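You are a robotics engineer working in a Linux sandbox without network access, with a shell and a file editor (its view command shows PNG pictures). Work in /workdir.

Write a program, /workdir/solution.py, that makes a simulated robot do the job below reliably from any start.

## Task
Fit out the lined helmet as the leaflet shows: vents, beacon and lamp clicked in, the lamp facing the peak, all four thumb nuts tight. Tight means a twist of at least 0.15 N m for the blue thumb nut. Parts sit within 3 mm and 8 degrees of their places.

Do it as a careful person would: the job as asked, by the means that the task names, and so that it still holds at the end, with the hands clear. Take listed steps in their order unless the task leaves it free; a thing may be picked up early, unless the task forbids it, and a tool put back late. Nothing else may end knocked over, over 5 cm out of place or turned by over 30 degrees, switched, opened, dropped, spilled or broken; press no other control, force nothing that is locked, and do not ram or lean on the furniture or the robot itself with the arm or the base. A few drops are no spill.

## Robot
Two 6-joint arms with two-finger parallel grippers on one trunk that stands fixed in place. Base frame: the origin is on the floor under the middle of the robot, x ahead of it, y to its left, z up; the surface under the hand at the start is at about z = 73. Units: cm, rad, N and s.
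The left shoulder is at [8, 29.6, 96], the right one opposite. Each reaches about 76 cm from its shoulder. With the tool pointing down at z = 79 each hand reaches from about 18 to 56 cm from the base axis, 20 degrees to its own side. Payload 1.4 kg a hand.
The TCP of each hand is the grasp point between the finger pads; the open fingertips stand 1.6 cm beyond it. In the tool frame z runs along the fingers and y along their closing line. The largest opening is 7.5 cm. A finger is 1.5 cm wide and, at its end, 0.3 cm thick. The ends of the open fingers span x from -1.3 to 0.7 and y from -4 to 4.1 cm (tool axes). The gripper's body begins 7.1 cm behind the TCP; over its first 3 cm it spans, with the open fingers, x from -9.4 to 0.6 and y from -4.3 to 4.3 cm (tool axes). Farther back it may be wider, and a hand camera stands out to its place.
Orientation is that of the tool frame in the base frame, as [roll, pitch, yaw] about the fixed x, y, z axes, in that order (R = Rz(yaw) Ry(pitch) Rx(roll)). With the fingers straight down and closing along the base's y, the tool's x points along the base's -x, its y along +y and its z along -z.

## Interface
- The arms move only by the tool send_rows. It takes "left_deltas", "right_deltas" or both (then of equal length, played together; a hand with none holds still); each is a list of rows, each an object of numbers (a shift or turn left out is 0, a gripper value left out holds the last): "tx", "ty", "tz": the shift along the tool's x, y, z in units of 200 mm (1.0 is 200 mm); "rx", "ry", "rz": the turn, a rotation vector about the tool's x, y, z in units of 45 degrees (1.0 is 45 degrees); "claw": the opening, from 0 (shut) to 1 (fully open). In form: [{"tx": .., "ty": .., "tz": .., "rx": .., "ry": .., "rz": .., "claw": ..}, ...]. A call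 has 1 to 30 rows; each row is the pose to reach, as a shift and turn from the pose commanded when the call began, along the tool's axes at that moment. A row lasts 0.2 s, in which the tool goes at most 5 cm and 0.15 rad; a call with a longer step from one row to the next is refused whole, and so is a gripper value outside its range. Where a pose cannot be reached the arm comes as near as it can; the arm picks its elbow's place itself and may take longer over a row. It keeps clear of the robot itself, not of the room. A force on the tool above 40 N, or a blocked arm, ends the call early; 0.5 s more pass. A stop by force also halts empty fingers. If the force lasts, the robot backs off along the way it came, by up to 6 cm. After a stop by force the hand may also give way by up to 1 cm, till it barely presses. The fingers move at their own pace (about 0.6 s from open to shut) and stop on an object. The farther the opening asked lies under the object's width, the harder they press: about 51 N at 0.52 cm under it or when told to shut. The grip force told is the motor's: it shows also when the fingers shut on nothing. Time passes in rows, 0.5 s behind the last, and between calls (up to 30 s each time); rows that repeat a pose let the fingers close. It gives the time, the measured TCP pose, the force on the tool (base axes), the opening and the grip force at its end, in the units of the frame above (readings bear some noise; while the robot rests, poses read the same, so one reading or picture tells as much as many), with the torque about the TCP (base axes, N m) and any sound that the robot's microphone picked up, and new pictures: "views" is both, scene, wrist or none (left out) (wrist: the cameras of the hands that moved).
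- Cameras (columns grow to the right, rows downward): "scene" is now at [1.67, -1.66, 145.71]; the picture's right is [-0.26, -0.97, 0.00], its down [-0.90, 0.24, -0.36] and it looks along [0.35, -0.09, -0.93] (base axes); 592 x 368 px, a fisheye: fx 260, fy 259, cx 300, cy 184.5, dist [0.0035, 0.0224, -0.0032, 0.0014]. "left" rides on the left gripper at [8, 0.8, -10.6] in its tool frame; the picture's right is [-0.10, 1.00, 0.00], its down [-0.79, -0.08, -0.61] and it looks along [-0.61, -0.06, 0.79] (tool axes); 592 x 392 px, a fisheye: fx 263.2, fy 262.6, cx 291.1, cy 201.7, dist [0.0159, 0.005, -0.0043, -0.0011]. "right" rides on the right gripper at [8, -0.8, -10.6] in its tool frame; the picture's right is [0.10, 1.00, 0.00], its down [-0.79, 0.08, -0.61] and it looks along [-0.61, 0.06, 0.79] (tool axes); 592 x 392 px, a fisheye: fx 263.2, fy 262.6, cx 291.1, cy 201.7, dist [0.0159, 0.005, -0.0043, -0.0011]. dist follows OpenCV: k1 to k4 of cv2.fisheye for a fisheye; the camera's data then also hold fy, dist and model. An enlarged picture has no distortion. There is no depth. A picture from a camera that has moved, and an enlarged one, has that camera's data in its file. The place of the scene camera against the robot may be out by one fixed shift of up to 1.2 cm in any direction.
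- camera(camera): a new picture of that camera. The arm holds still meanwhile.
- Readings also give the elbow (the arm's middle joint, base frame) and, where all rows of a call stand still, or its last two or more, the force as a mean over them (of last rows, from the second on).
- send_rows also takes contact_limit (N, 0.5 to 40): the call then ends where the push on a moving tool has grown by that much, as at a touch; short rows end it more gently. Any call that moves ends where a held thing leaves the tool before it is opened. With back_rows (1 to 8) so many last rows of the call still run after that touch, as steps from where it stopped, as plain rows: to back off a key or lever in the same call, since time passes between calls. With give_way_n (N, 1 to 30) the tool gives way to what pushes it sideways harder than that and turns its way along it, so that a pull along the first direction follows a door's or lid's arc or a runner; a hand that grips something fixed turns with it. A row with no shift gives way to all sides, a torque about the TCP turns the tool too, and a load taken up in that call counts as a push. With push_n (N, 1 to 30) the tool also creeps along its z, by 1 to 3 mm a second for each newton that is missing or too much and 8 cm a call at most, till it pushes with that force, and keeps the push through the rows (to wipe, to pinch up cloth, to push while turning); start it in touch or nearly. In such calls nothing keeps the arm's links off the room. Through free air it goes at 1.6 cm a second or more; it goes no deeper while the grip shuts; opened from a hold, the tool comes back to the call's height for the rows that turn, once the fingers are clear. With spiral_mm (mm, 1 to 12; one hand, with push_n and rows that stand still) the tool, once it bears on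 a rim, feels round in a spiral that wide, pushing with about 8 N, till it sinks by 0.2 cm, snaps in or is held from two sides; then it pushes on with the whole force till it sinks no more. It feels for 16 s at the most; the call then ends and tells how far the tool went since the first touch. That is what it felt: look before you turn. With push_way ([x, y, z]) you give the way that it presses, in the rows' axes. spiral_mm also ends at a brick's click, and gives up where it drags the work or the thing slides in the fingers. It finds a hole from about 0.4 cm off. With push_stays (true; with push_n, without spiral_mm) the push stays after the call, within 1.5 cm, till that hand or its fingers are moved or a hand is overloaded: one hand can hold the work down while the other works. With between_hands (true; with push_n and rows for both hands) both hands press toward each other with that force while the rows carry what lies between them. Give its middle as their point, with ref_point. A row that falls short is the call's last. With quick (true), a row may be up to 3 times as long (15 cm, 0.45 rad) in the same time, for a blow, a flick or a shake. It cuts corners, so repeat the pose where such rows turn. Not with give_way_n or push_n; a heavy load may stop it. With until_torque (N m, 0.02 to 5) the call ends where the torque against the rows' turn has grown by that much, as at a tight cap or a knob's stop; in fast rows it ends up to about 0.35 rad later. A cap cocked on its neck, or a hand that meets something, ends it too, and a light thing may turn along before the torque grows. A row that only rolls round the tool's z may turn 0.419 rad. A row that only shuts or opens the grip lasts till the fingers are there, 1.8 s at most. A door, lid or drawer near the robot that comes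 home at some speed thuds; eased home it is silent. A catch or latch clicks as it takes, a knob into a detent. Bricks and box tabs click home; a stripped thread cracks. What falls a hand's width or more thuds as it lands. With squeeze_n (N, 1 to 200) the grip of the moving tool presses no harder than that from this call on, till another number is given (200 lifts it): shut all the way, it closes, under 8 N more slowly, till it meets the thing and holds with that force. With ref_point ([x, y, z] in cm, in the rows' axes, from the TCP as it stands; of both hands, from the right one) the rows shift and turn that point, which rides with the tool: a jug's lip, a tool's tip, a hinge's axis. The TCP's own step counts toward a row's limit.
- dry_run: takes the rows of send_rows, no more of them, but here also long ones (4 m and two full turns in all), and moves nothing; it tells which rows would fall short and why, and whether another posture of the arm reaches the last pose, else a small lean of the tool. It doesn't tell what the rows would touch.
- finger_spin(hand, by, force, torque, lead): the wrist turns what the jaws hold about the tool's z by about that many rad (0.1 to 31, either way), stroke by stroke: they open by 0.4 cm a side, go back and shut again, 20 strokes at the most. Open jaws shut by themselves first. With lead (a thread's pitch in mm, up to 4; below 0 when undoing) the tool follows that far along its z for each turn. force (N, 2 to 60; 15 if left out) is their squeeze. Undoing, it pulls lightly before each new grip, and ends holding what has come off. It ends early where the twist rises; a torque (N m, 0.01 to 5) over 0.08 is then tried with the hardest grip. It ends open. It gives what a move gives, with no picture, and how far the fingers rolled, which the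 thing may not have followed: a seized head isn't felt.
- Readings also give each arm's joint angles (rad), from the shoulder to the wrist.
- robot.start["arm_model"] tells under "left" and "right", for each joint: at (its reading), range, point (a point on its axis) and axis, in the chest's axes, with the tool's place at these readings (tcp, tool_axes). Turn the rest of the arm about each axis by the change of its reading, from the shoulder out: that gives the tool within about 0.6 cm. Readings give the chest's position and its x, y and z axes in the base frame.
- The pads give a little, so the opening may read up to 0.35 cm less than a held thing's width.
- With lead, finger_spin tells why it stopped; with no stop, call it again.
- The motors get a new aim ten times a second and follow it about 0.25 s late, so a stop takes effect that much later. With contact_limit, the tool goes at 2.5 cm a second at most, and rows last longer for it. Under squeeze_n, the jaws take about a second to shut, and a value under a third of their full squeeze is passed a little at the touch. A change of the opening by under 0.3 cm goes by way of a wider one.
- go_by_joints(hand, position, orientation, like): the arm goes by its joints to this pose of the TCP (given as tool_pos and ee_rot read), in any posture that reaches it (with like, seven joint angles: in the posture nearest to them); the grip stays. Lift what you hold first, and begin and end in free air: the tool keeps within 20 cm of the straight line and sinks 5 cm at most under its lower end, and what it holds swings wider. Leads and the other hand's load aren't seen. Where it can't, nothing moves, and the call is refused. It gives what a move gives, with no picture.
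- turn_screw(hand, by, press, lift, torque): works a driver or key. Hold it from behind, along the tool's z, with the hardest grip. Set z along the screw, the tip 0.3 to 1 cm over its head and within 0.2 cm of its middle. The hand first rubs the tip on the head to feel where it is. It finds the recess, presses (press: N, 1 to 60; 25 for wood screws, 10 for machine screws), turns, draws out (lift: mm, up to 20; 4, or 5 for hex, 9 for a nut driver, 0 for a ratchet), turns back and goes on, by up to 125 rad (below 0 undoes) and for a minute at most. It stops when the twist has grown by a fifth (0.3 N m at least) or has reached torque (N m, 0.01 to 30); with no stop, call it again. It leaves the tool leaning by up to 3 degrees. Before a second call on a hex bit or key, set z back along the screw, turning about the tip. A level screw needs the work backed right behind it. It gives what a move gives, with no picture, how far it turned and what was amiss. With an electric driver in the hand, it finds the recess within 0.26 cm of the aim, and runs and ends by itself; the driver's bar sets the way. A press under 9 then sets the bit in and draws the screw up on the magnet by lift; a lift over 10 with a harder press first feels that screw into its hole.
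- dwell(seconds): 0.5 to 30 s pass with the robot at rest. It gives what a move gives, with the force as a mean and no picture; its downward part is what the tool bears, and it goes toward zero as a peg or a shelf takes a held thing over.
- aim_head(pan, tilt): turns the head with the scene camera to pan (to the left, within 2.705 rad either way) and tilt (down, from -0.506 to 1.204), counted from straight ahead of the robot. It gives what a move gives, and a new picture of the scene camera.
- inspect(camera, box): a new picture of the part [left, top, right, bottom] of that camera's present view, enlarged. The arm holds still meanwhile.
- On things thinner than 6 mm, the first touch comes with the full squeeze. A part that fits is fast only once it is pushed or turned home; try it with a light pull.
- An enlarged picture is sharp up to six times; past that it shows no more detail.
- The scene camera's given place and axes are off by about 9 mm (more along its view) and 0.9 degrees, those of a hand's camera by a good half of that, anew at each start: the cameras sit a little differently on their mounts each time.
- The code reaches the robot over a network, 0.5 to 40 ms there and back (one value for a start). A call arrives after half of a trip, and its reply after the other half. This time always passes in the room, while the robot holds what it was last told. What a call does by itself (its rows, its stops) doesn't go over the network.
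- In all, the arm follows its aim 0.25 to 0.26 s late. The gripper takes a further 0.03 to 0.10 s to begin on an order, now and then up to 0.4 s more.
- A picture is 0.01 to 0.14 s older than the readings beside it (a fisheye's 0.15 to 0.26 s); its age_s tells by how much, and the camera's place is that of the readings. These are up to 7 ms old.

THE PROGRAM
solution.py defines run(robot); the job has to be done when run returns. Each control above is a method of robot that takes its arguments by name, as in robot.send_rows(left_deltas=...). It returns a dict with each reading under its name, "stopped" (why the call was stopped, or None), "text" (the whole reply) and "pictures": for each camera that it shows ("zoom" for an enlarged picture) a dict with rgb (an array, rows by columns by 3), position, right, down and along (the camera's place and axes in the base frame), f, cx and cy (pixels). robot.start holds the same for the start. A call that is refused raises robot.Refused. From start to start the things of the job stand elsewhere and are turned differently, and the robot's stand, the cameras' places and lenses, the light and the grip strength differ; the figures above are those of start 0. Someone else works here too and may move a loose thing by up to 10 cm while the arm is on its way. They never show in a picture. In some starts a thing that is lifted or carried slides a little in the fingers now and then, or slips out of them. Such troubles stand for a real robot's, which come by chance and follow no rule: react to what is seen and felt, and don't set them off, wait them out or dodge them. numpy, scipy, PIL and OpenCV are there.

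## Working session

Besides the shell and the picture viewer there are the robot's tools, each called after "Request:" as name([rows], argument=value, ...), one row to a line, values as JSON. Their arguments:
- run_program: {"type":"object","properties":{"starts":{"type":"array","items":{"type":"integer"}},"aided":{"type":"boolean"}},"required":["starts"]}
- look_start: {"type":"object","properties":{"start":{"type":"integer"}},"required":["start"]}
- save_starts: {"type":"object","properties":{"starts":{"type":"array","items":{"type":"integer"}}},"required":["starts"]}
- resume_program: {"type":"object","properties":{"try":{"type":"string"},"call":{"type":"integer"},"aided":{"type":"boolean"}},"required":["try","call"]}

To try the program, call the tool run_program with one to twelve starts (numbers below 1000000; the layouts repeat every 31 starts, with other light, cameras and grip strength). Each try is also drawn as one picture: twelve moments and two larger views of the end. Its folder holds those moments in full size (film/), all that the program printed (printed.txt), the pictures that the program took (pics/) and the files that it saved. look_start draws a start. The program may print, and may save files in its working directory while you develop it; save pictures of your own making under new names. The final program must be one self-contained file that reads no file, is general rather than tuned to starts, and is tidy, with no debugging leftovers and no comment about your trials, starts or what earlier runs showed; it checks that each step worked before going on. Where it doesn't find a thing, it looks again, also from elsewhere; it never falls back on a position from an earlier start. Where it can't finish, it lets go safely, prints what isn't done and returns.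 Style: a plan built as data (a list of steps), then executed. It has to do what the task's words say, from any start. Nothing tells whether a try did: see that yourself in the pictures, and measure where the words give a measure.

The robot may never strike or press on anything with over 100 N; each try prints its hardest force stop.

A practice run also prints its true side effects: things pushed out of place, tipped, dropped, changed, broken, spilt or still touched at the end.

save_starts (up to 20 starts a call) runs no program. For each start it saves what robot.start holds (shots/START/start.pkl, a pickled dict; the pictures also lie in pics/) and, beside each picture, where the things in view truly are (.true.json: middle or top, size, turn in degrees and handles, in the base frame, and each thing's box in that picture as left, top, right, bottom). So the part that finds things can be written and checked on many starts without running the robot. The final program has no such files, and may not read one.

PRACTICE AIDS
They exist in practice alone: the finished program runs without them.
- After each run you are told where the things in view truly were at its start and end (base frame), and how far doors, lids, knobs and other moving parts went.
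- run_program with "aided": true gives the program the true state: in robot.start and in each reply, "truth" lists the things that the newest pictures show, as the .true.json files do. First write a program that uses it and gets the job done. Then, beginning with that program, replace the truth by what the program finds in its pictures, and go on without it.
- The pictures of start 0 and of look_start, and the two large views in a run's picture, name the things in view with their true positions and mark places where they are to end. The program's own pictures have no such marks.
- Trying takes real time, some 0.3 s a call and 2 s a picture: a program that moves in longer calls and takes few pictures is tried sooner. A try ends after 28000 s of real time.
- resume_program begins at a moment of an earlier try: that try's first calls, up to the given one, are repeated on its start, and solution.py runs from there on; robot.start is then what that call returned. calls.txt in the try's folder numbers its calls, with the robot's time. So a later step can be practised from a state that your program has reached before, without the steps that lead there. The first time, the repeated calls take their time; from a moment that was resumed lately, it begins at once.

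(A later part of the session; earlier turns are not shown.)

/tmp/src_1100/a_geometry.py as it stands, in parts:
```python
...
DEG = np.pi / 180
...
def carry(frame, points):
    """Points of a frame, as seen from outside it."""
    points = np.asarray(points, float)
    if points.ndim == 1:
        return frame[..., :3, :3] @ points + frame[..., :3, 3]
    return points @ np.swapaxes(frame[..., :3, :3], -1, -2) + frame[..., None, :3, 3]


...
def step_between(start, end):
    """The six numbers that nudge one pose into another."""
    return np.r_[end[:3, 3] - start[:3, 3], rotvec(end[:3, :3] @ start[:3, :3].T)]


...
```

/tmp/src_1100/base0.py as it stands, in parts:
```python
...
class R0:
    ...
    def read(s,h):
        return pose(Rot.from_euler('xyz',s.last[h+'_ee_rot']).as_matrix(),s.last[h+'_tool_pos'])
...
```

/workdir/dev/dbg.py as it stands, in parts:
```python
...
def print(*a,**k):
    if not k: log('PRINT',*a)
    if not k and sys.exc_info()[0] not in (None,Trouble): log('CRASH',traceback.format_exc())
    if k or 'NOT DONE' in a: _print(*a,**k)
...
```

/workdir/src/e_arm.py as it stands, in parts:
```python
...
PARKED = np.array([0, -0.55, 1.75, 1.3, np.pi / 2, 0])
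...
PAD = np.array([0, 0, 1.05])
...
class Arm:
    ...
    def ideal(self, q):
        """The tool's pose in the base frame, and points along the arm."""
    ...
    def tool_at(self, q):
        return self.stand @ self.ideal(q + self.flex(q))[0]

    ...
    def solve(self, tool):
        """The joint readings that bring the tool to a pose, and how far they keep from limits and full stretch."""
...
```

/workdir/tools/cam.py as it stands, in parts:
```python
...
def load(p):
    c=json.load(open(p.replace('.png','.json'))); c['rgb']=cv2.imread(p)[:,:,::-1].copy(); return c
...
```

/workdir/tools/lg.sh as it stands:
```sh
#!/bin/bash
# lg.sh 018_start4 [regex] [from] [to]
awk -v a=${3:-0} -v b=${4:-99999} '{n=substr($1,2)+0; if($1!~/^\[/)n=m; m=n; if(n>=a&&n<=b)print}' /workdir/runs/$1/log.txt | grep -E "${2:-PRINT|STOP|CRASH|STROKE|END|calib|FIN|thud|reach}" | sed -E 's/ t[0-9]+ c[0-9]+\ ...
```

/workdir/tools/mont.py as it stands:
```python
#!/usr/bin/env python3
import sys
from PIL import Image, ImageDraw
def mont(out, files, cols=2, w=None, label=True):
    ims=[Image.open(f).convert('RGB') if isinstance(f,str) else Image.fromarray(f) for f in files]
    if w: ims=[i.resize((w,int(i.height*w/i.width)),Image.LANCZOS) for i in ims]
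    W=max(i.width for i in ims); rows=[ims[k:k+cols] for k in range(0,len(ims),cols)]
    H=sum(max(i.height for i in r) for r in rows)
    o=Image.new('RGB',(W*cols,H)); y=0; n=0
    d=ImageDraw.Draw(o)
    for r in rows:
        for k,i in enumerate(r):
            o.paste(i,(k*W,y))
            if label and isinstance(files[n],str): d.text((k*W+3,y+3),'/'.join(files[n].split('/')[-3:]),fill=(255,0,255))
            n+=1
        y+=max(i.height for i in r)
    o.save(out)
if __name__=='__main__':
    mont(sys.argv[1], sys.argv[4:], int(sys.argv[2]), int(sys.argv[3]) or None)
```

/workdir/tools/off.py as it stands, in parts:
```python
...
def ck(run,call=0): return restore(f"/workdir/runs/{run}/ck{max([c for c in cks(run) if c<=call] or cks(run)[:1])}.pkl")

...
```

```bash
cd /workdir && W=200 tools/lg.sh 026_start200 . 284 303 | cut -c1-120; W=200 tools/lg.sh 026_start200 . 470 482 | cut -c1-120;  W=200 tools/lg.sh 026_start200 . 717 803 | grep -v "helmet \[" | cut -c1-110
```

```text
[286] locate vent [11.85 30.14 2.05] tilt 0 yaw 148 sup .91 n131 o82
[286] learn left [11.89 30.48 2.16] err [-.04 -.34 -.11] after [-.02 -.24 -.06] rms .133
[288] refit [.21 -.01 -.18 .11 .2 .02] sup .93 n128 o83
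[290] refit [.12 .07 .2 .04 -.11 -.02] sup .59 n110 o84
[292] refit [-.1 .09 .17 .41 -.46 -.24] sup .56 n109 o85
[293] inch [-.72 .09 -.12] got [-.77 .06 -.24]
[294] refit [.11 -.02 .04 .09 -.01 .01] sup .54 n108 o86
[296] refit [-.51 -.07 .16 .89 .14 .1] sup .49 n107 o87
[297] inch [-.18 -.05 .2] got [-.41 .01 -.06]
[298] refit [-.82 -.05 .19 -.01 .07 -.06] sup .55 n106 o88
[300] refit [-.87 -.05 .19 -.19 .7 -.39] sup .58 n105 o89
[301] grip [0] {'squeeze': 12} .0
[302] grip [0] {} .0
[303] grip [4.4] {} 4.36
[303] PRINT click in the far rear vent: the fingers missed the vent
[473] locate vent [-10.64 -15.15 2.4] tilt 55 yaw -30 sup .98 n155 o118
[475] refit [-.08 .1 .05 .17 .27 -.02] sup .95 n164 o119
[477] refit [-0. .05 .01 .04 .04 .04] sup .97 n149 o120
[478] inch [.22 .01 .04] got [.43 -.01 .08]
[479] refit [.08 -.01 .13 .03 .01 -.02] sup .98 n150 o121
[480] grip [0] {'squeeze': 12} .0
[481] grip [0] {} .0
[482] grip [4.4] {} 4.39
[482] PRINT click in the far rear vent: the fingers missed the vent
[717] STEP click in the beacon
[717] PLAN beacon [-3.7 34.59 2.92] tilt 3 yaw 1 left w2.8 cost 3.6 pitch -38->-40 seat beacon [0. 9.4 15.14] 
[718] vantage [-6.74 1.07 9.71 6.17 -59.35 8.89]
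[721] locate beacon [-3.71 34.6 2.77] tilt 1 yaw -4 sup .86 n88 o198
[721] learn left [-3.7 34.59 2.92] err [-.01 .01 -.16] after [.02 .01 -.04] rms .134
[725] refit [-.26 -.08 -.04 -.08 .04 .01] sup .66 n130 o199
[727] refit [.08 -.3 .02 .03 -.02 -.03] sup .58 n139 o200
[729] refit [.07 -.21 .76 -.24 .16 -0.] sup .55 n143 o201
[730] inch [-.01 -.14 .74] got [-.44 -.18 .38]
[731] refit [-.07 0. 0. .04 .02 -0.] sup .60 n140 o202
[733] refit [-.07 0. -.07 .43 .08 .2] sup .61 n135 o203
[734] inch [.37 -.04 -.47] got [.27 -.06 -.53]
[735] refit [.02 .02 .01 -.01 -.01 -.01] sup .58 n137 o204
[737] refit [-0. .12 .76 .21 .36 .29] sup .56 n140 o205
[738] grip [0] {'squeeze': 12} 2.71
[739] grip [0] {} 2.64
[742] refit [-0. 0. 0. 0. 0. 0.] sup .56 n132 o206
[742] refit [-.1 -0. .15 -.04 2.56 -.05] sup .69 n134 o207
[742] refit [-.12 -.01 .18 .05 3.28 .03] sup .69 n134 o208
[742] refit [-.7 -0. .96 .59 -6.63 -2.61] sup .66 n106 o209
[742] refit [.46 -.07 .34 5.78 57.13 -2.45] sup .42 n123 o210
[742] refit [-.1 -.01 .16 .16 3.73 .58] sup .69 n134 o211
[746] refit [-0. 0. -0. 0. 0. 0.] sup .81 n75 o212
[746] refit [0. 0. .01 -.15 .58 -.09] sup .80 n75 o213
[748] offset [.02 -.28 -1.26] F [3.3 -1.2 .1]
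[749] inch [.08 -.3 0.] got [.14 -.31 -.12]
[750] offset [.01 .11 -1.11] F [14.2 -3.2 1.9]
[751] inch [.05 .1 0.] got [-.12 -.1 .01]
[752] offset [0. .11 -1.07] F [9.3 -1.1 -.3]
[753] inch [.04 .1 0.] got [.11 .23 .09]
[754] offset [-.05 -.02 -1.23] F [.4 -1. -1.2]
[755] inch [-.09 .04 -.8] got [-.04 -.23 -.21]
[756] offset [-0. .13 -1.06] F [6.2 -1. 2.9]
[758] offset [-0. .12 -.98] F [13.8 -3.4 1.5]
[761] offset [.02 .11 -.99] F [9.7 -3.3 1.8]
[764] offset [-0. .1 -.98] F [5. -.3 1.9]
[768] refit [0. 0. 0. 0. -0. 0.] sup .78 n75 o222
[768] refit [.01 0. .02 .03 1.28 -.01] sup .79 n75 o223
[770] offset [-.19 -.22 -1.14] F [8. -2.3 1.5]
[771] inch [-.15 -.24 0.] got [-.2 -.38 -.01]
[772] offset [-.02 .12 -1.19] F [-5.2 2. .9]
[773] inch [.03 .1 0.] got [-.16 .2 -.04]
[774] offset [.09 -0. -1.22] F [9.9 -3.3 -.4]
[775] inch [.14 -.02 0.] got [.61 -.14 .82]
[776] offset [-.42 .16 -1.96] F [-5.4 1. -.4]
[777] inch [-.3 .1 0.] got [-.36 .11 -.03]
[778] offset [-.05 .05 -2.05] F [7.7 -1.8 .3]
[779] inch [-.17 .07 -1.62] got [-.04 -.06 -1.01]
[780] offset [-.02 .12 -1.03] F [0. 0. 2.4]
[782] offset [-0. .11 -.97] F [13.6 -3.2 1.4]
[785] offset [-.02 .08 -.97] F [7.3 -2.2 2.7]
[788] offset [-.02 .06 -.9] F [11. -2.1 3.5]
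[792] refit [0. 0. 0. 0. -0. 0.] sup .78 n75 o233
[792] refit [.01 .01 .02 -.1 1.51 -.08] sup .79 n75 o234
[794] PRINT click in the beacon: the helmet is not made out from the hand
[800] grip [3.1] {} 3.04
[801] TEXT ['heard: thud']
[801] grip [4.6] {} 4.65
```

```bash
cd /workdir && python3 tools/mont.py /tmp/m.jpg 5 280 runs/026_start200/o{083,084,085,087,089,119,120,121,198,199,200,201,204,205,207,213,217,220,232,235}.jpg
```

```text
(no output)
```

View /tmp/m.jpg

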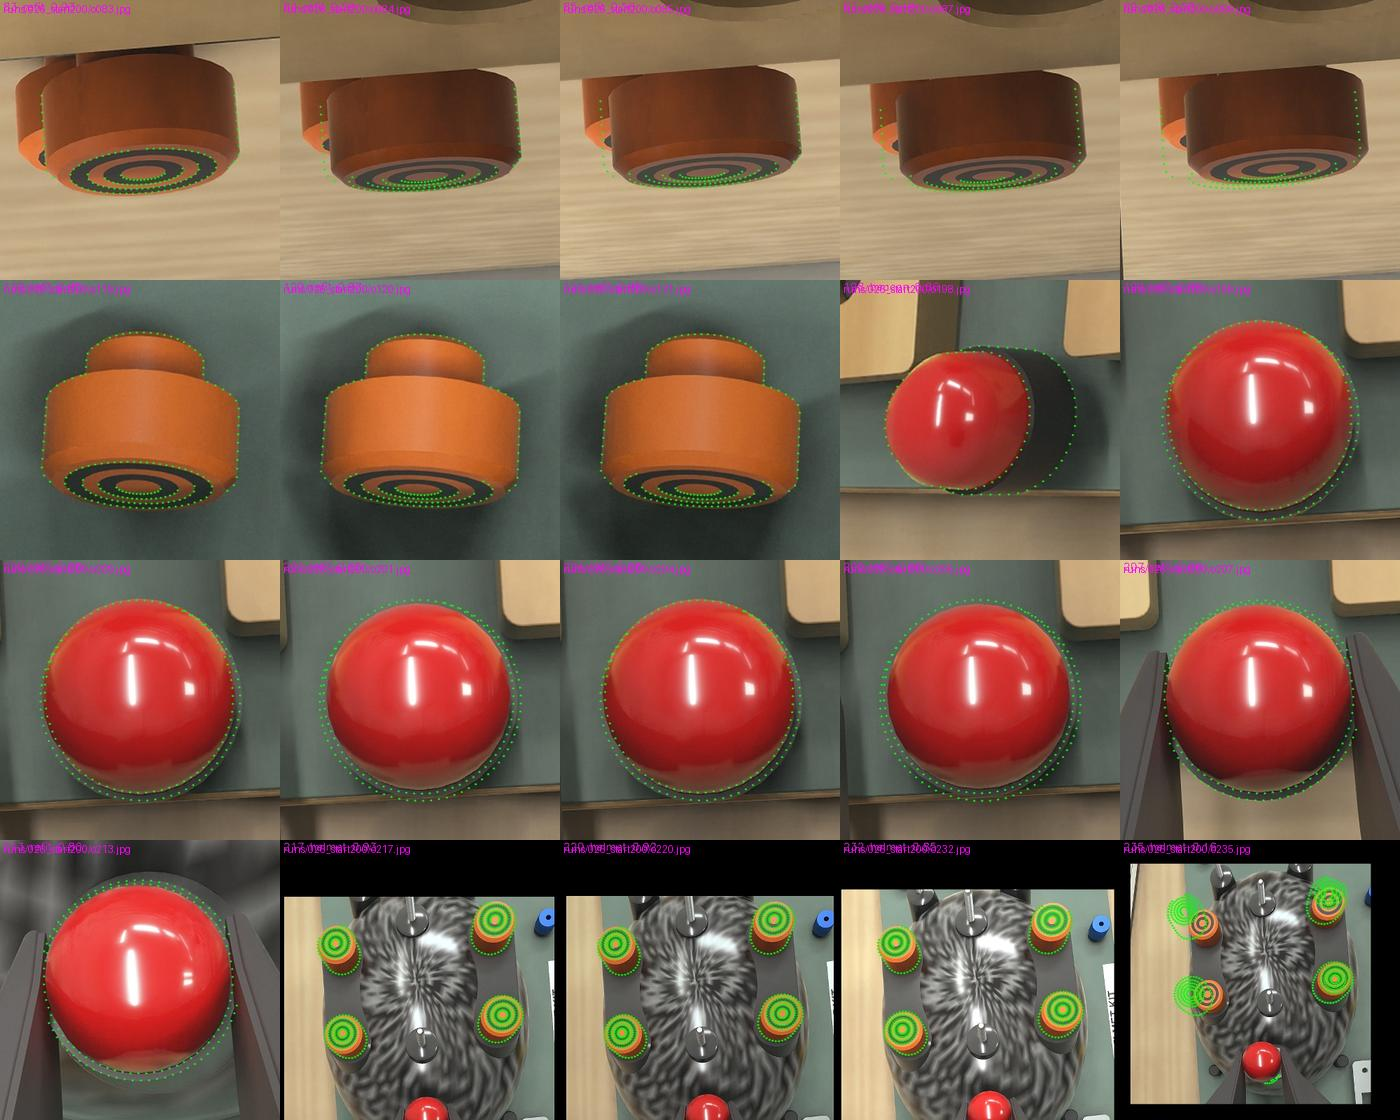

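```bash
cd /workdir && W=200 tools/lg.sh 026_start200 . 1295 1460 | grep -v -E "helmet \[|still" | cut -c1-130 | head -100
```

```text
[1300] refit [.02 0. -.05 -.12 -.11 .23] sup .78 n94 o317
[1300] measure nut [.02 -4.2 15.72] tilt 0 tw 7 14 13 6 9 9 12 7 26
[1309] refit [.01 -.01 .01 .79 -1.98 .18] sup .77 n94 o319
[1309] measure nut [.03 -4.19 15.72] tilt 2 tw 44
[1309] END tw 
[1309] STEP lay the peak on its studs
[1309] PLAN peak [4.96 -28.14 2.72] tilt 1 yaw -90 right w4.9 cost 6.2 pitch 25->25 seat peak [0. -12.7 14.47] tilt 0 yaw -90
[1312] locate peak [5. -28.43 2.64] tilt 1 yaw -90 sup .82 n178 o320
[1312] learn right [4.96 -28.14 2.72] err [.05 -.29 -.08] after [.05 -.26 -.07] rms .077
[1314] refit [.04 -0. -.03 -.31 -.09 .01] sup .81 n188 o321
[1316] refit [.14 .13 .02 -.19 -.25 -.02] sup .79 n178 o322
[1317] inch [.09 .21 .51] got [-.6 .43 -.26]
[1318] refit [-.03 .23 -.02 -.2 -.14 .29] sup .80 n175 o323
[1319] inch [.67 .03 .73] got [-.04 .17 .04]
[1320] refit [-0. .04 0. -.21 -.07 .15] sup .81 n177 o324
[1321] grip [0] {'squeeze': 12} 5.38
[1322] grip [0] {} 5.12
[1325] refit [0. -0. 0. 0. -0. -0.] sup .12 n149 o325
[1325] refit [-.08 -.13 .2 -.47 -1.56 -1.4] sup .30 n153 o326
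[1325] refit [-.13 -.28 .17 -6.85 -12.43 4.06] sup .46 n176 o327
[1325] refit [.33 .03 1.87 1.44 2.41 2.68] sup .36 n157 o328
[1325] refit [-.04 -.1 1.09 3.26 -41.88 6.22] sup .26 n158 o329
[1325] refit [1.28 .04 .76 -3.41 55.18 3.68] sup .10 n101 o330
[1329] refit [-0. -0. -0. 0. -0. 0.] sup .13 n149 o331
[1329] refit [-.12 -.13 .17 -.37 -2.12 -1.57] sup .25 n153 o332
[1329] refit [.05 -.27 -.13 -5.68 -16.66 4.78] sup .41 n176 o333
[1329] refit [.45 -.29 -.09 6.45 -49.72 5.3] sup .30 n129 o334
[1329] refit [.39 .04 1.97 1.02 4. 2.1] sup .37 n156 o335
[1329] refit [.31 -.37 -.26 -7.92 64.31 -4.09] sup .24 n98 o336
[1329] PRINT lay the peak on its studs: the peak is not made out in the fingers
[1338] grip [5.4] {} 5.35
[1339] grip [7.] {} 6.96
[1347] PLAN peak [5.76 -28.02 2.68] tilt 0 yaw -90 right w4.9 cost 8.8 pitch 30->30 seat peak [0. -12.7 14.47] tilt 0 yaw -90
[1351] locate peak [6.48 -27.96 2.7] tilt 1 yaw -86 sup .85 n176 o338
[1353] refit [0. .1 .04 -.22 -.19 .16] sup .81 n175 o339
[1355] refit [.09 .17 .04 -.18 -.34 .16] sup .77 n161 o340
[1356] inch [-.31 .36 .13] got [-1.03 .54 -.47]
[1357] refit [-.17 -.08 -.03 -.17 -.2 .05] sup .81 n167 o341
[1358] inch [.61 -.23 .53] got [.3 -.13 .23]
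[1359] refit [.07 .01 -0. -.02 -.26 -.04] sup .79 n167 o342
[1360] grip [0] {'squeeze': 12} 5.35
[1361] grip [0] {} 5.21
[1362] grip [6.7] {} 6.73
[1362] PRINT lay the peak on its studs: the fingers missed the peak
[1370] locate peak [6.31 -27.63 2.84] tilt 1 yaw -86 sup .83 n149 o344
[1370] PLAN peak [6.39 -27.67 2.74] tilt 1 yaw -86 right w4.9 cost 11.5 pitch 30->30 seat peak [0. -12.7 14.47] tilt 0 yaw -90
[1373] locate peak [6.52 -27.8 2.7] tilt 1 yaw -86 sup .83 n179 o345
[1373] learn right [6.39 -27.67 2.74] err [.13 -.13 -.04] after [.13 -.11 -.04] rms .077
[1375] refit [-.02 -.07 .04 -.24 -.18 -.07] sup .81 n178 o346
[1377] refit [.02 .16 -.04 -.17 -.18 .06] sup .80 n160 o347
[1378] inch [.06 .26 .35] got [-.55 .48 -.23]
[1379] refit [.03 .07 -0. -.04 -.23 .17] sup .80 n166 o348
[1380] inch [.6 -.17 .6] got [.16 -.06 .08]
[1381] refit [.03 -.04 .01 -.07 -.24 -.03] sup .80 n166 o349
[1382] grip [0] {'squeeze': 12} 5.48
[1383] grip [0] {} 5.25
[1384] grip [6.7] {} 6.73
[1384] PRINT lay the peak on its studs: the fingers missed the peak
[1392] locate peak [6.41 -27.42 2.82] tilt 1 yaw -87 sup .82 n150 o351
[1392] PLAN peak [6.47 -27.46 2.75] tilt 1 yaw -87 right w4.9 cost 14.0 pitch 30->30 seat peak [0. -12.7 14.47] tilt 0 yaw -90
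[1395] locate peak [6.66 -27.58 2.81] tilt 1 yaw -87 sup .85 n176 o352
[1395] learn right [6.47 -27.46 2.75] err [.19 -.12 .06] after [.18 -.11 .04] rms .079
[1397] refit [-.16 -.1 .01 -.26 -.14 -.09] sup .80 n178 o353
[1399] refit [.02 .07 -.04 -.18 -.17 -.06] sup .79 n167 o354
[1400] inch [-.16 .11 .19] got [-.83 .26 -.27]
[1401] refit [.07 .06 .01 -.07 -.2 .14] sup .81 n164 o355
[1402] inch [.69 -.11 .49] got [.27 .15 -.08]
[1403] refit [-.02 .11 -.05 -.11 -.21 .09] sup .80 n166 o356
[1404] grip [0] {'squeeze': 12} 5.41
[1405] grip [0] {} 5.21
[1406] grip [6.7] {} 6.73
[1406] PRINT lay the peak on its studs: the fingers missed the peak
[1406] PRINT NOT DONE lay the peak on its studs
[1406] STEP clear the hands
[1409] STEP click in the lamp, facing the peak
[1409] PLAN lamp [-21.19 2.73 1.7] tilt 90 yaw -88 right w3.8 cost 6.0 pitch 50->-40 REST lamp [-5. -35. 3.13] tilt 90 yaw -5
[1412] locate lamp [-21.08 2.74 1.8] tilt 90 yaw -88 sup .83 n194 o357
[1412] learn right [-21.19 2.73 1.7] err [.1 0. .1] after [.07 -.01 .08] rms .079
[1414] refit [-.02 -.16 .04 -.31 -.05 .21] sup .80 n229 o358
[1416] refit [-.05 -.24 -.04 -.22 .17 .05] sup .78 n228 o359
[1417] inch [-.07 .31 .12] got [-.35 .4 -.13]
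[1418] refit [.02 -.03 .01 -.12 .15 .14] sup .77 n227 o360
[1419] inch [.29 -.12 .25] got [-.07 -.18 -.09]
[1420] refit [.06 -.08 .02 -.1 .09 .12] sup .77 n226 o361
[1421] grip [0] {'squeeze': 12} 3.76
[1422] grip [0] {} 3.7
[1425] refit [0. 0. 0. 0. -0. -0.] sup .46 n208 o362
[1425] refit [-0. .01 .1 .27 .24 -.28] sup .74 n203 o363
[1425] refit [-0. .01 .11 .52 .53 -.5] sup .74 n204 o364
[1425] refit [-0. .01 .12 .53 .51 -.49] sup .74 n204 o365
[1425] refit [-0. .01 .11 .52 .53 -.5] sup .74 n204 o366
[1425] refit [-.49 .01 -.29 .68 54.36 .77] sup .29 n172 o367
[1431] grip [4.2] {} 4.12
[1432] grip [5.7] {} 5.71
[1434] PLAN lamp [-5. -35. 3.13] tilt 90 yaw -8 right w3.4 cost 1.3 pitch 40->-50 seat lamp [0. -.2 16.88] tilt 0 yaw -90
[1437] locate lamp [-4.42 -35.35 3.28] tilt 91 yaw 172 sup .84 n146 o368
[1437] PLAN lamp [-4.14 -35.34 3.16] tilt 90 yaw 82 right w3.4 cost 1.3 pitch 40->-50 seat lamp [0. -.2 16.88] tilt 0 yaw -90
[1440] locate lamp [-4.47 -35.34 3.2] tilt 90 yaw 176 sup .85 n150 o369
[1442] refit [-.01 .15 .09 -.04 -0. -.11] sup .70 n167 o370
[1444] refit [-.3 0. .11 -.03 -.17 -.26] sup .69 n169 o371
```

```bash
cd /workdir && cat > /tmp/b.py <<'E'
exec(open('/workdir/tools/off.py').read())
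for run in sorted(glob.glob('/workdir/runs/02[56]_*')):
    C=pickle.load(open(run+'/calls.pkl','rb')); b,_=ck(run.split('/')[-1])
    o=[]
    for k,nm in enumerate(('left','right')):
        D=np.array([(c[0],*step_between(b.arms[k].ideal(c[3][k])[0],b.arms[k].ideal(np.delete(c[2][nm+'_joint angles'],2))[0])) for c in C if c[1]=='dwell' and c[3] and np.abs(c[3][k]-PARKED).max()>.05])
        o.append(' '.join(f'{norm(np.median(p[:,1:4],0)):.2f}/{norm(np.median(p[:,4:],0))/DEG:.1f}' for p in np.array_split(D,6)))
    print(run[-12:],sum(c[1]=='go_by_joints' for c in C),' | '.join(o))
E
OMP_NUM_THREADS=1 python3 /tmp/b.py | cut -c1-200
```

```text
025_start155 2 0.08/0.1 0.14/0.0 0.17/0.0 0.29/0.2 0.13/0.1 0.24/0.3 | 0.08/0.4 0.08/0.3 0.14/0.2 0.21/0.3 0.10/0.1 0.14/0.2
025_start156 2 0.11/0.3 0.19/0.4 0.13/0.2 0.09/0.3 0.22/0.1 0.17/0.2 | 0.08/0.2 0.07/0.1 0.06/0.3 0.14/0.2 0.09/0.2 0.35/0.3
025_start157 2 0.17/0.3 0.14/0.1 0.09/0.0 0.11/0.3 0.15/0.5 0.21/0.5 | 0.03/0.2 0.44/0.7 0.30/0.2 0.09/0.3 0.15/0.2 0.23/0.2
025_start158 2 0.11/0.1 0.42/0.9 0.38/0.5 0.09/0.1 0.16/0.2 0.15/0.3 | 0.12/0.2 0.43/1.1 1.07/1.5 0.33/0.4 0.08/0.1 0.18/0.2
025_start160 2 0.08/0.1 0.09/0.2 0.21/0.2 0.27/0.2 0.13/0.0 0.36/0.2 | 0.11/0.2 0.05/0.3 0.19/0.1 0.29/0.5 0.34/0.4 0.04/0.3
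025_start162 2 0.03/0.2 0.23/0.1 0.11/0.2 0.10/0.2 0.04/0.1 0.14/0.3 | 0.15/0.1 0.18/0.2 0.10/0.2 0.35/0.5 0.10/0.3 0.28/0.3
025_start164 2 0.06/0.2 0.70/1.4 0.55/0.9 0.19/0.3 0.25/0.3 0.29/0.1 | 0.08/0.3 0.10/0.4 0.11/0.2 0.28/0.2 0.13/0.1 0.11/0.1
025_start165 2 0.10/0.2 0.04/0.1 0.07/0.2 0.12/0.3 0.19/0.4 0.13/0.2 | 0.10/0.2 0.16/0.2 0.11/0.1 0.10/0.2 0.14/0.1 0.19/0.2
025_start167 2 0.09/0.2 0.07/0.2 0.20/0.1 0.23/0.2 0.14/0.4 0.20/0.1 | 0.03/0.3 0.15/0.2 0.13/0.2 0.20/0.2 0.15/0.3 0.30/0.4
025_start168 3 0.03/0.1 0.17/0.0 0.10/0.5 0.17/0.5 0.28/0.5 0.49/0.7 | 0.08/0.1 0.04/0.3 0.06/0.2 0.01/0.1 0.34/0.0 0.05/0.1
025_start169 3 0.16/0.2 0.60/1.1 0.90/1.3 0.51/1.0 0.08/0.2 0.39/0.1 | 0.05/0.2 0.19/0.2 0.08/0.2 0.27/0.2 0.33/0.2 0.02/0.3
025_start170 2 0.03/0.1 0.09/0.3 0.05/0.2 0.09/0.2 0.28/0.3 0.19/0.1 | 0.06/0.2 0.12/0.2 0.13/0.2 0.16/0.2 0.22/0.1 0.15/0.2
/026_start16 2 0.01/0.3 0.20/0.1 0.07/0.1 0.16/0.2 0.15/0.3 0.16/0.3 | 0.05/0.2 0.09/0.1 0.12/0.1 0.37/0.3 0.21/0.3 0.31/0.2
/026_start17 2 0.08/0.1 0.08/0.2 0.09/0.2 0.11/0.2 0.03/0.1 0.14/0.2 | 0.03/0.2 0.09/0.2 0.05/0.1 0.18/0.2 0.19/0.1 0.31/0.2
/026_start18 2 0.05/0.3 0.14/0.4 0.12/0.1 0.22/0.2 0.15/0.1 0.15/0.2 | 0.03/0.1 0.19/0.1 0.16/0.3 0.25/0.3 0.19/0.1 0.15/0.2
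/026_start19 2 0.04/0.2 0.23/0.1 0.33/0.2 0.25/0.2 0.28/0.2 0.33/0.2 | 0.15/0.1 0.20/0.4 0.11/0.3 0.41/0.6 0.05/0.2 0.08/0.0
026_start190 2 0.13/0.2 0.08/0.2 0.16/0.2 0.18/0.4 0.15/0.2 0.23/0.2 | 0.11/0.2 0.17/0.2 0.12/0.2 0.37/0.4 0.10/0.2 0.20/0.2
026_start192 2 0.13/0.4 0.18/0.2 0.06/0.1 0.06/0.3 0.12/0.2 0.08/0.1 | 0.13/0.3 0.10/0.1 0.09/0.1 0.17/0.2 0.17/0.1 0.22/0.3
026_start194 2 0.08/0.2 0.17/0.2 0.17/0.2 0.24/0.2 0.13/0.4 0.49/0.8 | 0.08/0.2 0.08/0.1 0.15/0.0 0.19/0.3 0.17/0.1 0.17/0.3
026_start197 3 0.12/0.2 0.10/0.2 0.12/0.2 0.04/0.3 0.09/0.2 0.21/0.3 | 0.08/0.2 0.12/0.4 0.11/0.1 0.29/0.3 0.06/0.1 0.14/0.3
026_start198 2 0.16/0.2 0.05/0.1 0.13/0.2 0.20/0.3 0.21/0.4 0.31/0.4 | 0.04/0.1 0.18/0.3 0.14/0.2 0.21/0.2 0.09/0.3 0.16/0.1
026_start199 2 0.10/0.1 0.11/0.1 0.14/0.2 0.19/0.2 0.22/0.2 0.19/0.1 | 0.05/0.2 0.07/0.1 0.04/0.1 0.14/0.3 0.16/0.1 0.22/0.4
/026_start20 2 0.13/0.1 0.27/0.6 0.82/1.3 0.17/0.2 0.16/0.2 0.12/0.3 | 0.09/0.3 0.06/0.1 0.02/0.1 0.25/0.1 0.27/0.1 0.26/0.2
026_start200 2 0.12/0.1 0.73/1.3 0.19/0.3 0.25/0.1 0.02/0.4 0.26/0.4 | 0.04/0.1 0.16/0.2 0.20/0.1 0.09/0.1 0.26/0.2 0.45/0.2
```

```bash
cd /workdir && cat > /tmp/b.py <<'E'
exec(open('/workdir/tools/off.py').read())
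def show(run,k,a,z):
    C=pickle.load(open('/workdir/runs/'+run+'/calls.pkl','rb')); b,_=ck(run,a); nm=('left','right')[k]; arm=b.arms[k]
    for c in C:
        if a<=c[0]<=z and nm+'_width' in c[2]:
            q=np.delete(c[2][nm+'_joint angles'],2)
            print(c[0],c[1][:5],c[2]['t'],q,((c[3][k]-q)*1000).round().astype(int),'sl %.2f'%arm.solve(arm.tool_at(q))[1],carry(arm.tool_at(q),PAD),np.array(c[2][nm+'_ft_force']))
show('026_start200',1,1310,1322); show('026_start200',1,1413,1421); show('026_start200',1,474,481);show('026_start200',0,287,301)
E
OMP_NUM_THREADS=1 python3 /tmp/b.py | cut -c1-200
```

```text
1310 send_ 2015.3 [-0.17  1.12  0.8   0.82  1.47 -0.18] [ 428 -319  145  107  -60  -61] sl 0.17 [  4.43 -28.23   7.38] [-14.2   2.6   0. ]
1311 dwell 2016.4 [-0.17  1.12  0.8   0.82  1.47 -0.18] [  2 -25  48 -25   7   4] sl 0.17 [  4.43 -28.25   7.38] [-3.8  0.3  0. ]
1313 send_ 2018.5 [-0.17  1.18  0.78  0.79  1.46 -0.17] [ 11 -90  74   2  15  -1] sl 0.15 [  4.65 -28.63   4.76] [-4.   1.4  0.4]
1315 send_ 2020.2 [-0.17  1.24  0.74  0.78  1.46 -0.17] [ -1 -79  89 -18   1   6] sl 0.13 [  5.04 -28.59   2.93] [-4.2  0.9  0. ]
1317 send_ 2021.6 [-0.17  1.24  0.75  0.8   1.46 -0.17] [  2 -29  53 -58  15   4] sl 0.14 [  4.44 -28.16   2.67] [-3.5  1.7  1. ]
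1319 send_ 2023.0 [-0.17  1.24  0.74  0.8   1.45 -0.17] [  2 -27  55 -14  -3   4] sl 0.14 [  4.4  -27.99   2.71] [ 3.3 -1.3  1.1]
1321 send_ 2024.9 [-0.17  1.22  0.75  0.79  1.45 -0.17] [  4 -16  48 -25 -10   6] sl 0.14 [  4.61 -28.15   3.25] [ 1.  -1.6  1.2]
1322 send_ 2026.1 [-0.17  1.22  0.75  0.8   1.45 -0.17] [  6  -9  51 -34 -10   6] sl 0.14 [  4.59 -28.27   3.68] [ 4.5 -1.5  2.6]
1413 send_ 2145.0 [ 0.33  0.59  2.16  0.08  0.7  -1.15] [-23 -80  12  88  -1 -24] sl 0.66 [-20.87   2.24   3.29] [-1.2 -0.8  0.9]
1415 send_ 2146.8 [ 0.34  0.65  2.16  0.02  0.7  -1.14] [ -2 -57   1  51   5  -2] sl 0.67 [-21.09   2.57   1.61] [-0.5  0.   0.3]
1417 send_ 2148.5 [ 0.35  0.66  2.16  0.01  0.68 -1.13] [ 10 -13   6  -1  31  12] sl 0.64 [-21.44   2.97   1.48] [ 0.1  0.2 -0.3]
1419 send_ 2150.0 [ 0.35  0.66  2.16  0.02  0.68 -1.13] [ 12   0   6 -15  -9  12] sl 0.65 [-21.51   2.78   1.39] [ 0.7  0.3 -1. ]
1421 send_ 2152.0 [ 0.35  0.65  2.16  0.02  0.69 -1.13] [ 10 -13   6  -2   6  11] sl 0.66 [-21.44   2.78   1.48] [ 1.3  0.4 -0.7]
474 send_ 811.2 [-0.05  1.13  0.94  1.26  1.26  0.25] [  -1   21 -134  111    0    2] sl 0.26 [ -9.88 -15.88   4.64] [-4.8  0.9  2.5]
476 send_ 813.1 [-0.04  1.15  0.99  1.2   1.27  0.26] [ -6  -2 -54  64  -6  -7] sl 0.30 [-10.18 -15.4    2.93] [-9.3 -0.2  1.2]
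478 send_ 814.4 [-0.04  1.14  0.99  1.18  1.27  0.26] [  1  19 -15  22   1   0] sl 0.30 [ -9.75 -15.41   3.02] [ 2.7 -0.9 -1.3]
480 send_ 817.6 [-0.04  1.13  0.99  1.18  1.27  0.26] [  1  10 -22  10   1  -3] sl 0.30 [ -9.61 -15.41   3.35] [-2.8 -0.2  0. ]
481 send_ 818.4 [-0.04  1.13  0.99  1.18  1.27  0.26] [  1  10 -22  10   1  -3] sl 0.30 [ -9.61 -15.41   3.35] [-3.2 -0.7 -0.5]
287 send_ 475.5 [0.2  1.04 1.19 0.08 1.74 0.16] [ -1 -72  52  17   0  -4] sl 0.48 [11.09 30.21  4.74] [-3.9  1.9  0.6]
289 send_ 477.4 [0.19 1.11 1.12 0.07 1.73 0.15] [  7 -63  67   4   8   8] sl 0.41 [12.22 30.15  3.39] [ 1.9 -0.8  0.6]
291 dwell 478.5 [0.19 1.11 1.12 0.07 1.73 0.15] [-2  9 -1 -1 -2 -2] sl 0.41 [12.22 30.14  3.39] [-0.1  0.5  0.1]
293 send_ 480.6 [0.19 1.1  1.12 0.1  1.73 0.15] [ -2  16  -4 -40   3   0] sl 0.42 [11.45 30.21  3.15] [ 0.4  0.7 -0.2]
295 dwell 481.7 [0.19 1.1  1.12 0.1  1.73 0.15] [-2 -7 -4  7 -2  0] sl 0.42 [11.45 30.21  3.15] [ 0.5  0.3 -1.4]
297 send_ 483.1 [0.19 1.1  1.12 0.13 1.72 0.15] [ -2  -2  -6 -14   1  -3] sl 0.42 [11.03 30.22  3.09] [-0.6  0.8 -2.2]
299 dwell 484.3 [0.19 1.1  1.12 0.13 1.72 0.15] [-2 -9 -6  1 -6 -3] sl 0.42 [11.03 30.22  3.09] [-0.6 -0.6 -1.9]
301 send_ 487.8 [0.19 1.09 1.11 0.13 1.72 0.15] [-2 -4  3 -4 -2  0] sl 0.41 [11.29 30.11  3.65] [ 2.9 -0.1 -0.8]
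```

```bash
cd /workdir && wc -l src/*.py && cat src/c_things.py
```

```text
    99 src/a_geometry.py
    93 src/b_shapes.py
    93 src/base0.py
   191 src/c_things.py
   228 src/d_vision.py
   336 src/e_arm.py
   349 src/f_bench.py
   316 src/g_plan.py
   275 src/h_skills.py
   193 src/i_fitting.py
   155 src/j_job.py
  2328 total
# ---------------------------------------------------------------------------- the kit and the bench

@dataclass
class Grip:
    """Two opposite sides by which a part can be held.

    The fingertips stay within the band, a span of heights in the part. A grip that does not fit
    only serves to turn the part over or to fetch it out of a tight spot.
    """
    centre: tuple
    closing: np.ndarray
    width: float
    band: tuple = (-9, 9)
    fits: bool = True
    cost: float = 0


class Kind:
    """A sort of part. Its own origin lies in the face that comes to rest on the helmet.

    Spins are the turns about z that leave it the same, rests the ways in which it lies on a
    table, the first of them upright, and leans other ways in which it may be propped up.
    The vivid shape leaves out the dark pieces, which are lost against the helmet.
    """

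    def __init__(self, name, colour, weight, shape, grips, spins, rests, leans=()):
        self.name, self.colour, self.weight, self.shape, self.grips = name, colour, weight, shape, grips
        self.spins, self.rests, self.is_round = about(Z, spins), np.array(rests), len(spins) > 2
        self.points = np.concatenate([solid.points for solid in shape])
        self.hull, self.samples = Solid(None, self.points), self.points[::7]
        self.vivid = [Solid(None, solid.points) if solid.colour == "dark" and not solid.is_mark else solid
                      for solid in shape]
        self.middle = (self.points.min(0) + self.points.max(0)) / 2
        self.radius = norm(self.points - self.middle, axis=1).max()
        faces = shape[0].faces
        self.partings = np.array([faces[(solid.points @ faces[:, :3].T + faces[:, 3]).min(0).argmax()]
                                  for solid in shape])
        self.resting = [turn for rest in rests for turn in self.headings(rest)]
        self.leaning = [self.headings(lean) for lean in [rests[0], *leans]]

    def headings(self, rest, step=15):
        """A way of lying, turned every way on the table."""
        if self.is_round and abs(rest[2, 2]) > 0.999:
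            return rest[None]
        return about(Z, range(0, 360, step)) @ rest

    def like(self, turn, other):
        """Of all turns that look the same as one, the nearest to another."""
        if self.is_round:
            return tipped(other[:, 2], turn[:, 2]) @ other
        return max(turn @ self.spins, key=lambda spun: np.trace(spun.T @ other))

    def difference(self, turn, other):
        return norm(rotvec(self.like(turn, other) @ other.T))

    def topple(self, turn):
        """The least turn that brings the part to rest on a flat surface."""
        ups = self.rests[:, 2]
        if self.is_round:
            ups = np.c_[np.outer(norm(ups[:, :2], axis=1), unit(turn[2, :2])), ups[:, 2]]
        return tipped(turn @ ups[(ups @ turn[2]).argmax()], Z)

    def lying(self, turn, under):
        """The pose of the part on a surface, with its middle over a point of that surface."""
        return pose(under - np.r_[(turn @ self.middle)[:2], (self.points @ turn[2]).min()], turn)


@dataclass(eq=False)
class Thing:
    """A part at a pose. The pose is exact if the scene camera gave it, for that knows no errors of the arms.

    A part on the helmet is fast once it has snapped in or is screwed tight.
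    """
    kind: Kind
    frame: np.ndarray
    is_exact: bool = False
    is_fast: bool = False

    @property
    def middle(self):
        return carry(self.frame, self.kind.middle)

    @property
    def shape(self):
        return moved(self.kind.shape, self.frame)

    @property
    def hull(self):
        return self.kind.hull.moved(self.frame)

    def touches(self, point):
        return clearances([self.hull], point[None], 0)[0] < 0.6


def peak_shape():
    def plate(points):
        return Solid("white", np.r_[points, points - 0.01 * Z])

    shape = []
    for y in (3.8, -3.8):
        shape += [lathe(None, (1.1, 0), (1.1, 1.2), at=(0, y, 0)), *discs((0, y, 1.2), ("white", 1.1), ("dark", 0.28))]
    s = np.linspace(-1, 1, 11)
    front = np.c_[8.5 - 2.05 * s ** 2 - 1.85 * s ** 4, 5.9 * s, np.full(11, 0.29)]
    shape.append(plate(np.r_[front, [(1.1, 4.8, 1.2), (1.1, -4.8, 1.2)]]))
    wing = np.array([(-0.08, 7.23, 0.35), (0.75, 6, 0.85), (4.6, 5.9, 0.29), (3.4, 4.9, 0.7), (1.1, 4.8, 1.2)])
    shape += [plate(points * (1, side, 1)) for side in (1, -1) for points in (wing[:4], wing[1:])]
    return shape + [cushion("white", (2.25, 0.66, 1.1), 0.15, (3.6, 0, 1.85))]


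def askew(height, *widths):
    """Grips across a round part that are more and more aslant to its axis."""
    return [Grip((0, 0, height), about(X, 11 * k) @ Y, width, fits=False, cost=1.5 * k)
            for k, width in enumerate(widths, 1)]


ROUND = range(0, 360, 15)
VENT = Kind(
    "vent", "orange", 0.1,
    [lathe("orange", (1.3, 0), (1.3, 0.95), (1.14, 1.1)), lathe("orange", (0.8, 0), (0.8, -0.68), (0.66, -0.8)),
     *glossy(discs((0, 0, 1.1), (None, 1.15), ("dark", 0.98), ("orange", 0.75), ("dark", 0.53), ("orange", 0.3)))],
    [Grip((0, 0, 0.5), Y, 2.6, band=(0.42, 0.8)), Grip((0, 0, 0.15), Z, 1.9, fits=False),
     Grip((0, 0, 0.7), Y, 2.6, band=(0.55, 0.5), fits=False, cost=1), *askew(0.6, 2.7)],
    ROUND, about(Y, [0, 54, 90, 180]), about(Y, [22, 120, 152]))
BEACON = Kind(
    "beacon", "red", 0.15,
    [lathe("dark", (1.4, 0), (1.4, 1.11)), lathe("dark", (0.6, 0), (0.6, -0.68), (0.48, -0.8)),
     lathe("red", (1.3, 1.11), (1.24, 1.9), (0.96, 2.35), (0.72, 2.52), (0, 2.61))],
    [Grip((0, 0, 0.7), Y, 2.8, band=(0.52, 1.3)), *askew(0.7, 2.9, 3)],
    ROUND, about(Y, [0, 42, 90]), about(Y, [20, 68, 104, 130, 158, 180]))
NUT = Kind(
    "thumb nut", "blue", 0.1,
    [lathe("blue", (1.07, 0.4), (1.07, 1.42)), lathe("blue", (0.74, 0), (0.74, 0.4)),
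     lathe("bright blue", (1.04, 1.49), (1.04, 1.5)), *discs((0, 0, 1.5), ("dark", 0.28)),
     *discs((0, 0, 0), ("dark", 0.36), way=-1)],
    [Grip((0, 0, 0.9), Y, 2.2, band=(0.35, 1.2)), Grip((0, 0, 0.75), Z, 1.5, fits=False),
     Grip((0, 0, 1.1), Y, 2.2, band=(0.8, 0.8), fits=False, cost=1), *askew(1.15, 2.3)],
    ROUND, about(Y, [0, 90, 48, 180]), about(Y, [22, 120, 152]))
LAMP = Kind(
    "lamp", "yellow", 0.4,
    [cushion("yellow", (1.58, 1.7, 1.5), 0.37, (-0.15, 0, 1.5)),
     box((-0.98, 0.98), (-0.58, 0.58), (-0.79, 0), colour="dark"),
     *moved([lathe("dark", (1.29, 1.43), (1.29, 2.13)), *discs((0, 0, 2.13), ("white", 1.08))],
            pose((0, 0, 1.56), about(Y, 90)))],
    [Grip((0, 0, 1.4), Y, 3.4), Grip((0.2, 0, 1.55), X, 3.85), Grip((0, 0, 1.1), Z, 3.8, fits=False)],
    [0], [*about(Y, [0, 90, 180, -90]), *about(X, [90, -90])], [*about(Y, [45, -50]), *about(X, [40, -40])])
RAKE_GRIP = Grip((-4, 0, 0.45), Y, 3.2, band=(0.22, 0.68), fits=False, cost=2)
RAIL = Kind(
    "rail", "white", 0.55,
    [slab(None, 5.6, 1.6, 0, 0.88, 0.6), slab("white", 5.58, 1.59, 0.88, 0.89, 0.6),
     box((-1.02, 1.02), (-0.7, 0.7), (0.89, 0.893), colour="dark")],
    [*(Grip((x, 0, 0.45), Y, 3.2, band=(0.22, 0.68)) for x in (0, 2)), RAKE_GRIP],
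    [0, 180], [np.eye(3)], about(Y, [12]))
RAIL.samples = np.array(list(product(np.linspace(-5.5, 5.5, 19), (-1.6, 1.6), (0, 0.88))))
PEAK = Kind(
    "peak", "white", 0.4, peak_shape(),
    [Grip((3.2, 0, 2), Y, 1.45, band=(1.45, 9)), Grip((3.75, 0, 2), X, 4.9, band=(1.5, 9), cost=2.5)],
    [0], [np.eye(3)])
KIT = {VENT: 4, BEACON: 1, NUT: 4, LAMP: 1, PEAK: 1, RAIL: 1}

ON_HELMET, SOCKET_HEIGHT = 12, 14.2
CROWN = np.array([0, 0, SOCKET_HEIGHT])
SOCKETS = [(x, y, 1.0) for x in (5.2, -5.2) for y in (-2.8, 3.2)] + [(0, 9.4, 0.8)]
STUDS = [(0, 4.2, 14.8, 16.6), (0, -4.2, 14.8, 16.6), (3.8, -9, 13, 15.1), (-3.8, -9, 13, 15.1)]


def helmet_shape():
    dome = [circle(24) * (11.1, 13.85, 0) * np.cos(up) ** 0.9 + Z * (1.2 + 12.9 * np.sin(up) ** 0.9)
            for up in np.linspace(0, 1.5, 8)]
    shape = [Solid(None, np.concatenate(dome)), lathe(None, (1.7, 8), (1.7, SOCKET_HEIGHT), at=(0, 9.4, 0))]
    shape += [slab(None, 1.7, 4.7, 9, SOCKET_HEIGHT, 1.69, at=(x, 0.2, 0)) for x in (5.2, -5.2)]
    for x, y, ring in SOCKETS:
        shape += discs((x, y, SOCKET_HEIGHT), ("white", ring + 0.085), ("dark", ring - 0.085))
    for x, y, foot, tip in STUDS:
        shape.append(lathe(None, (1.1, 7), (1.1, foot), at=(x, y, 0)))
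        shape.append(lathe(None, (0.27, foot), (0.27, tip), at=(x, y, 0)))
    return shape


HELMET = helmet_shape()
BOARD_X, BOARD_Y, BOARD_TOP = (-17.5, 12.5), (-40, 36), 1.2
TABLE_X, TABLE_Y = (-22.5, 57.5), (-62, 58)
SURFACES = [box(TABLE_X, TABLE_Y, (-10, 0)), box(BOARD_X, BOARD_Y, (-5, BOARD_TOP)),
            box((-1.9, 9.2), (22.2, 33.2), (-5, 2.8)), box((-10.3, -5.3), (22.2, 33.2), (-5, 2.8))]
FLOORS = [*SURFACES, box((-7.5, 7.5), (-15, 11.5), (13, SOCKET_HEIGHT))]
PEGS = [lathe(None, (0.9, 0), (0.9, 3.2), at=(x, y, 0)) for x in (8.9, -8.9) for y in (9.3, -9.3)]
WALLS = [box((-90, 90), (TABLE_Y[1], 90), (-10, 150)), box((TABLE_X[1], 90), (-150, 90), (-10, 150)),
         box((5, 90), (-150, TABLE_Y[0] - 3), (-10, 15))]
LEAFLET_FACE = np.array([(-9.65, 21, 0), (-9.65, -21, 0), (0, -21, 26.5), (0, 21, 26.5)])
LEAFLET = Solid(None, np.r_[LEAFLET_FACE, LEAFLET_FACE * (-1, 1, 1)])
```

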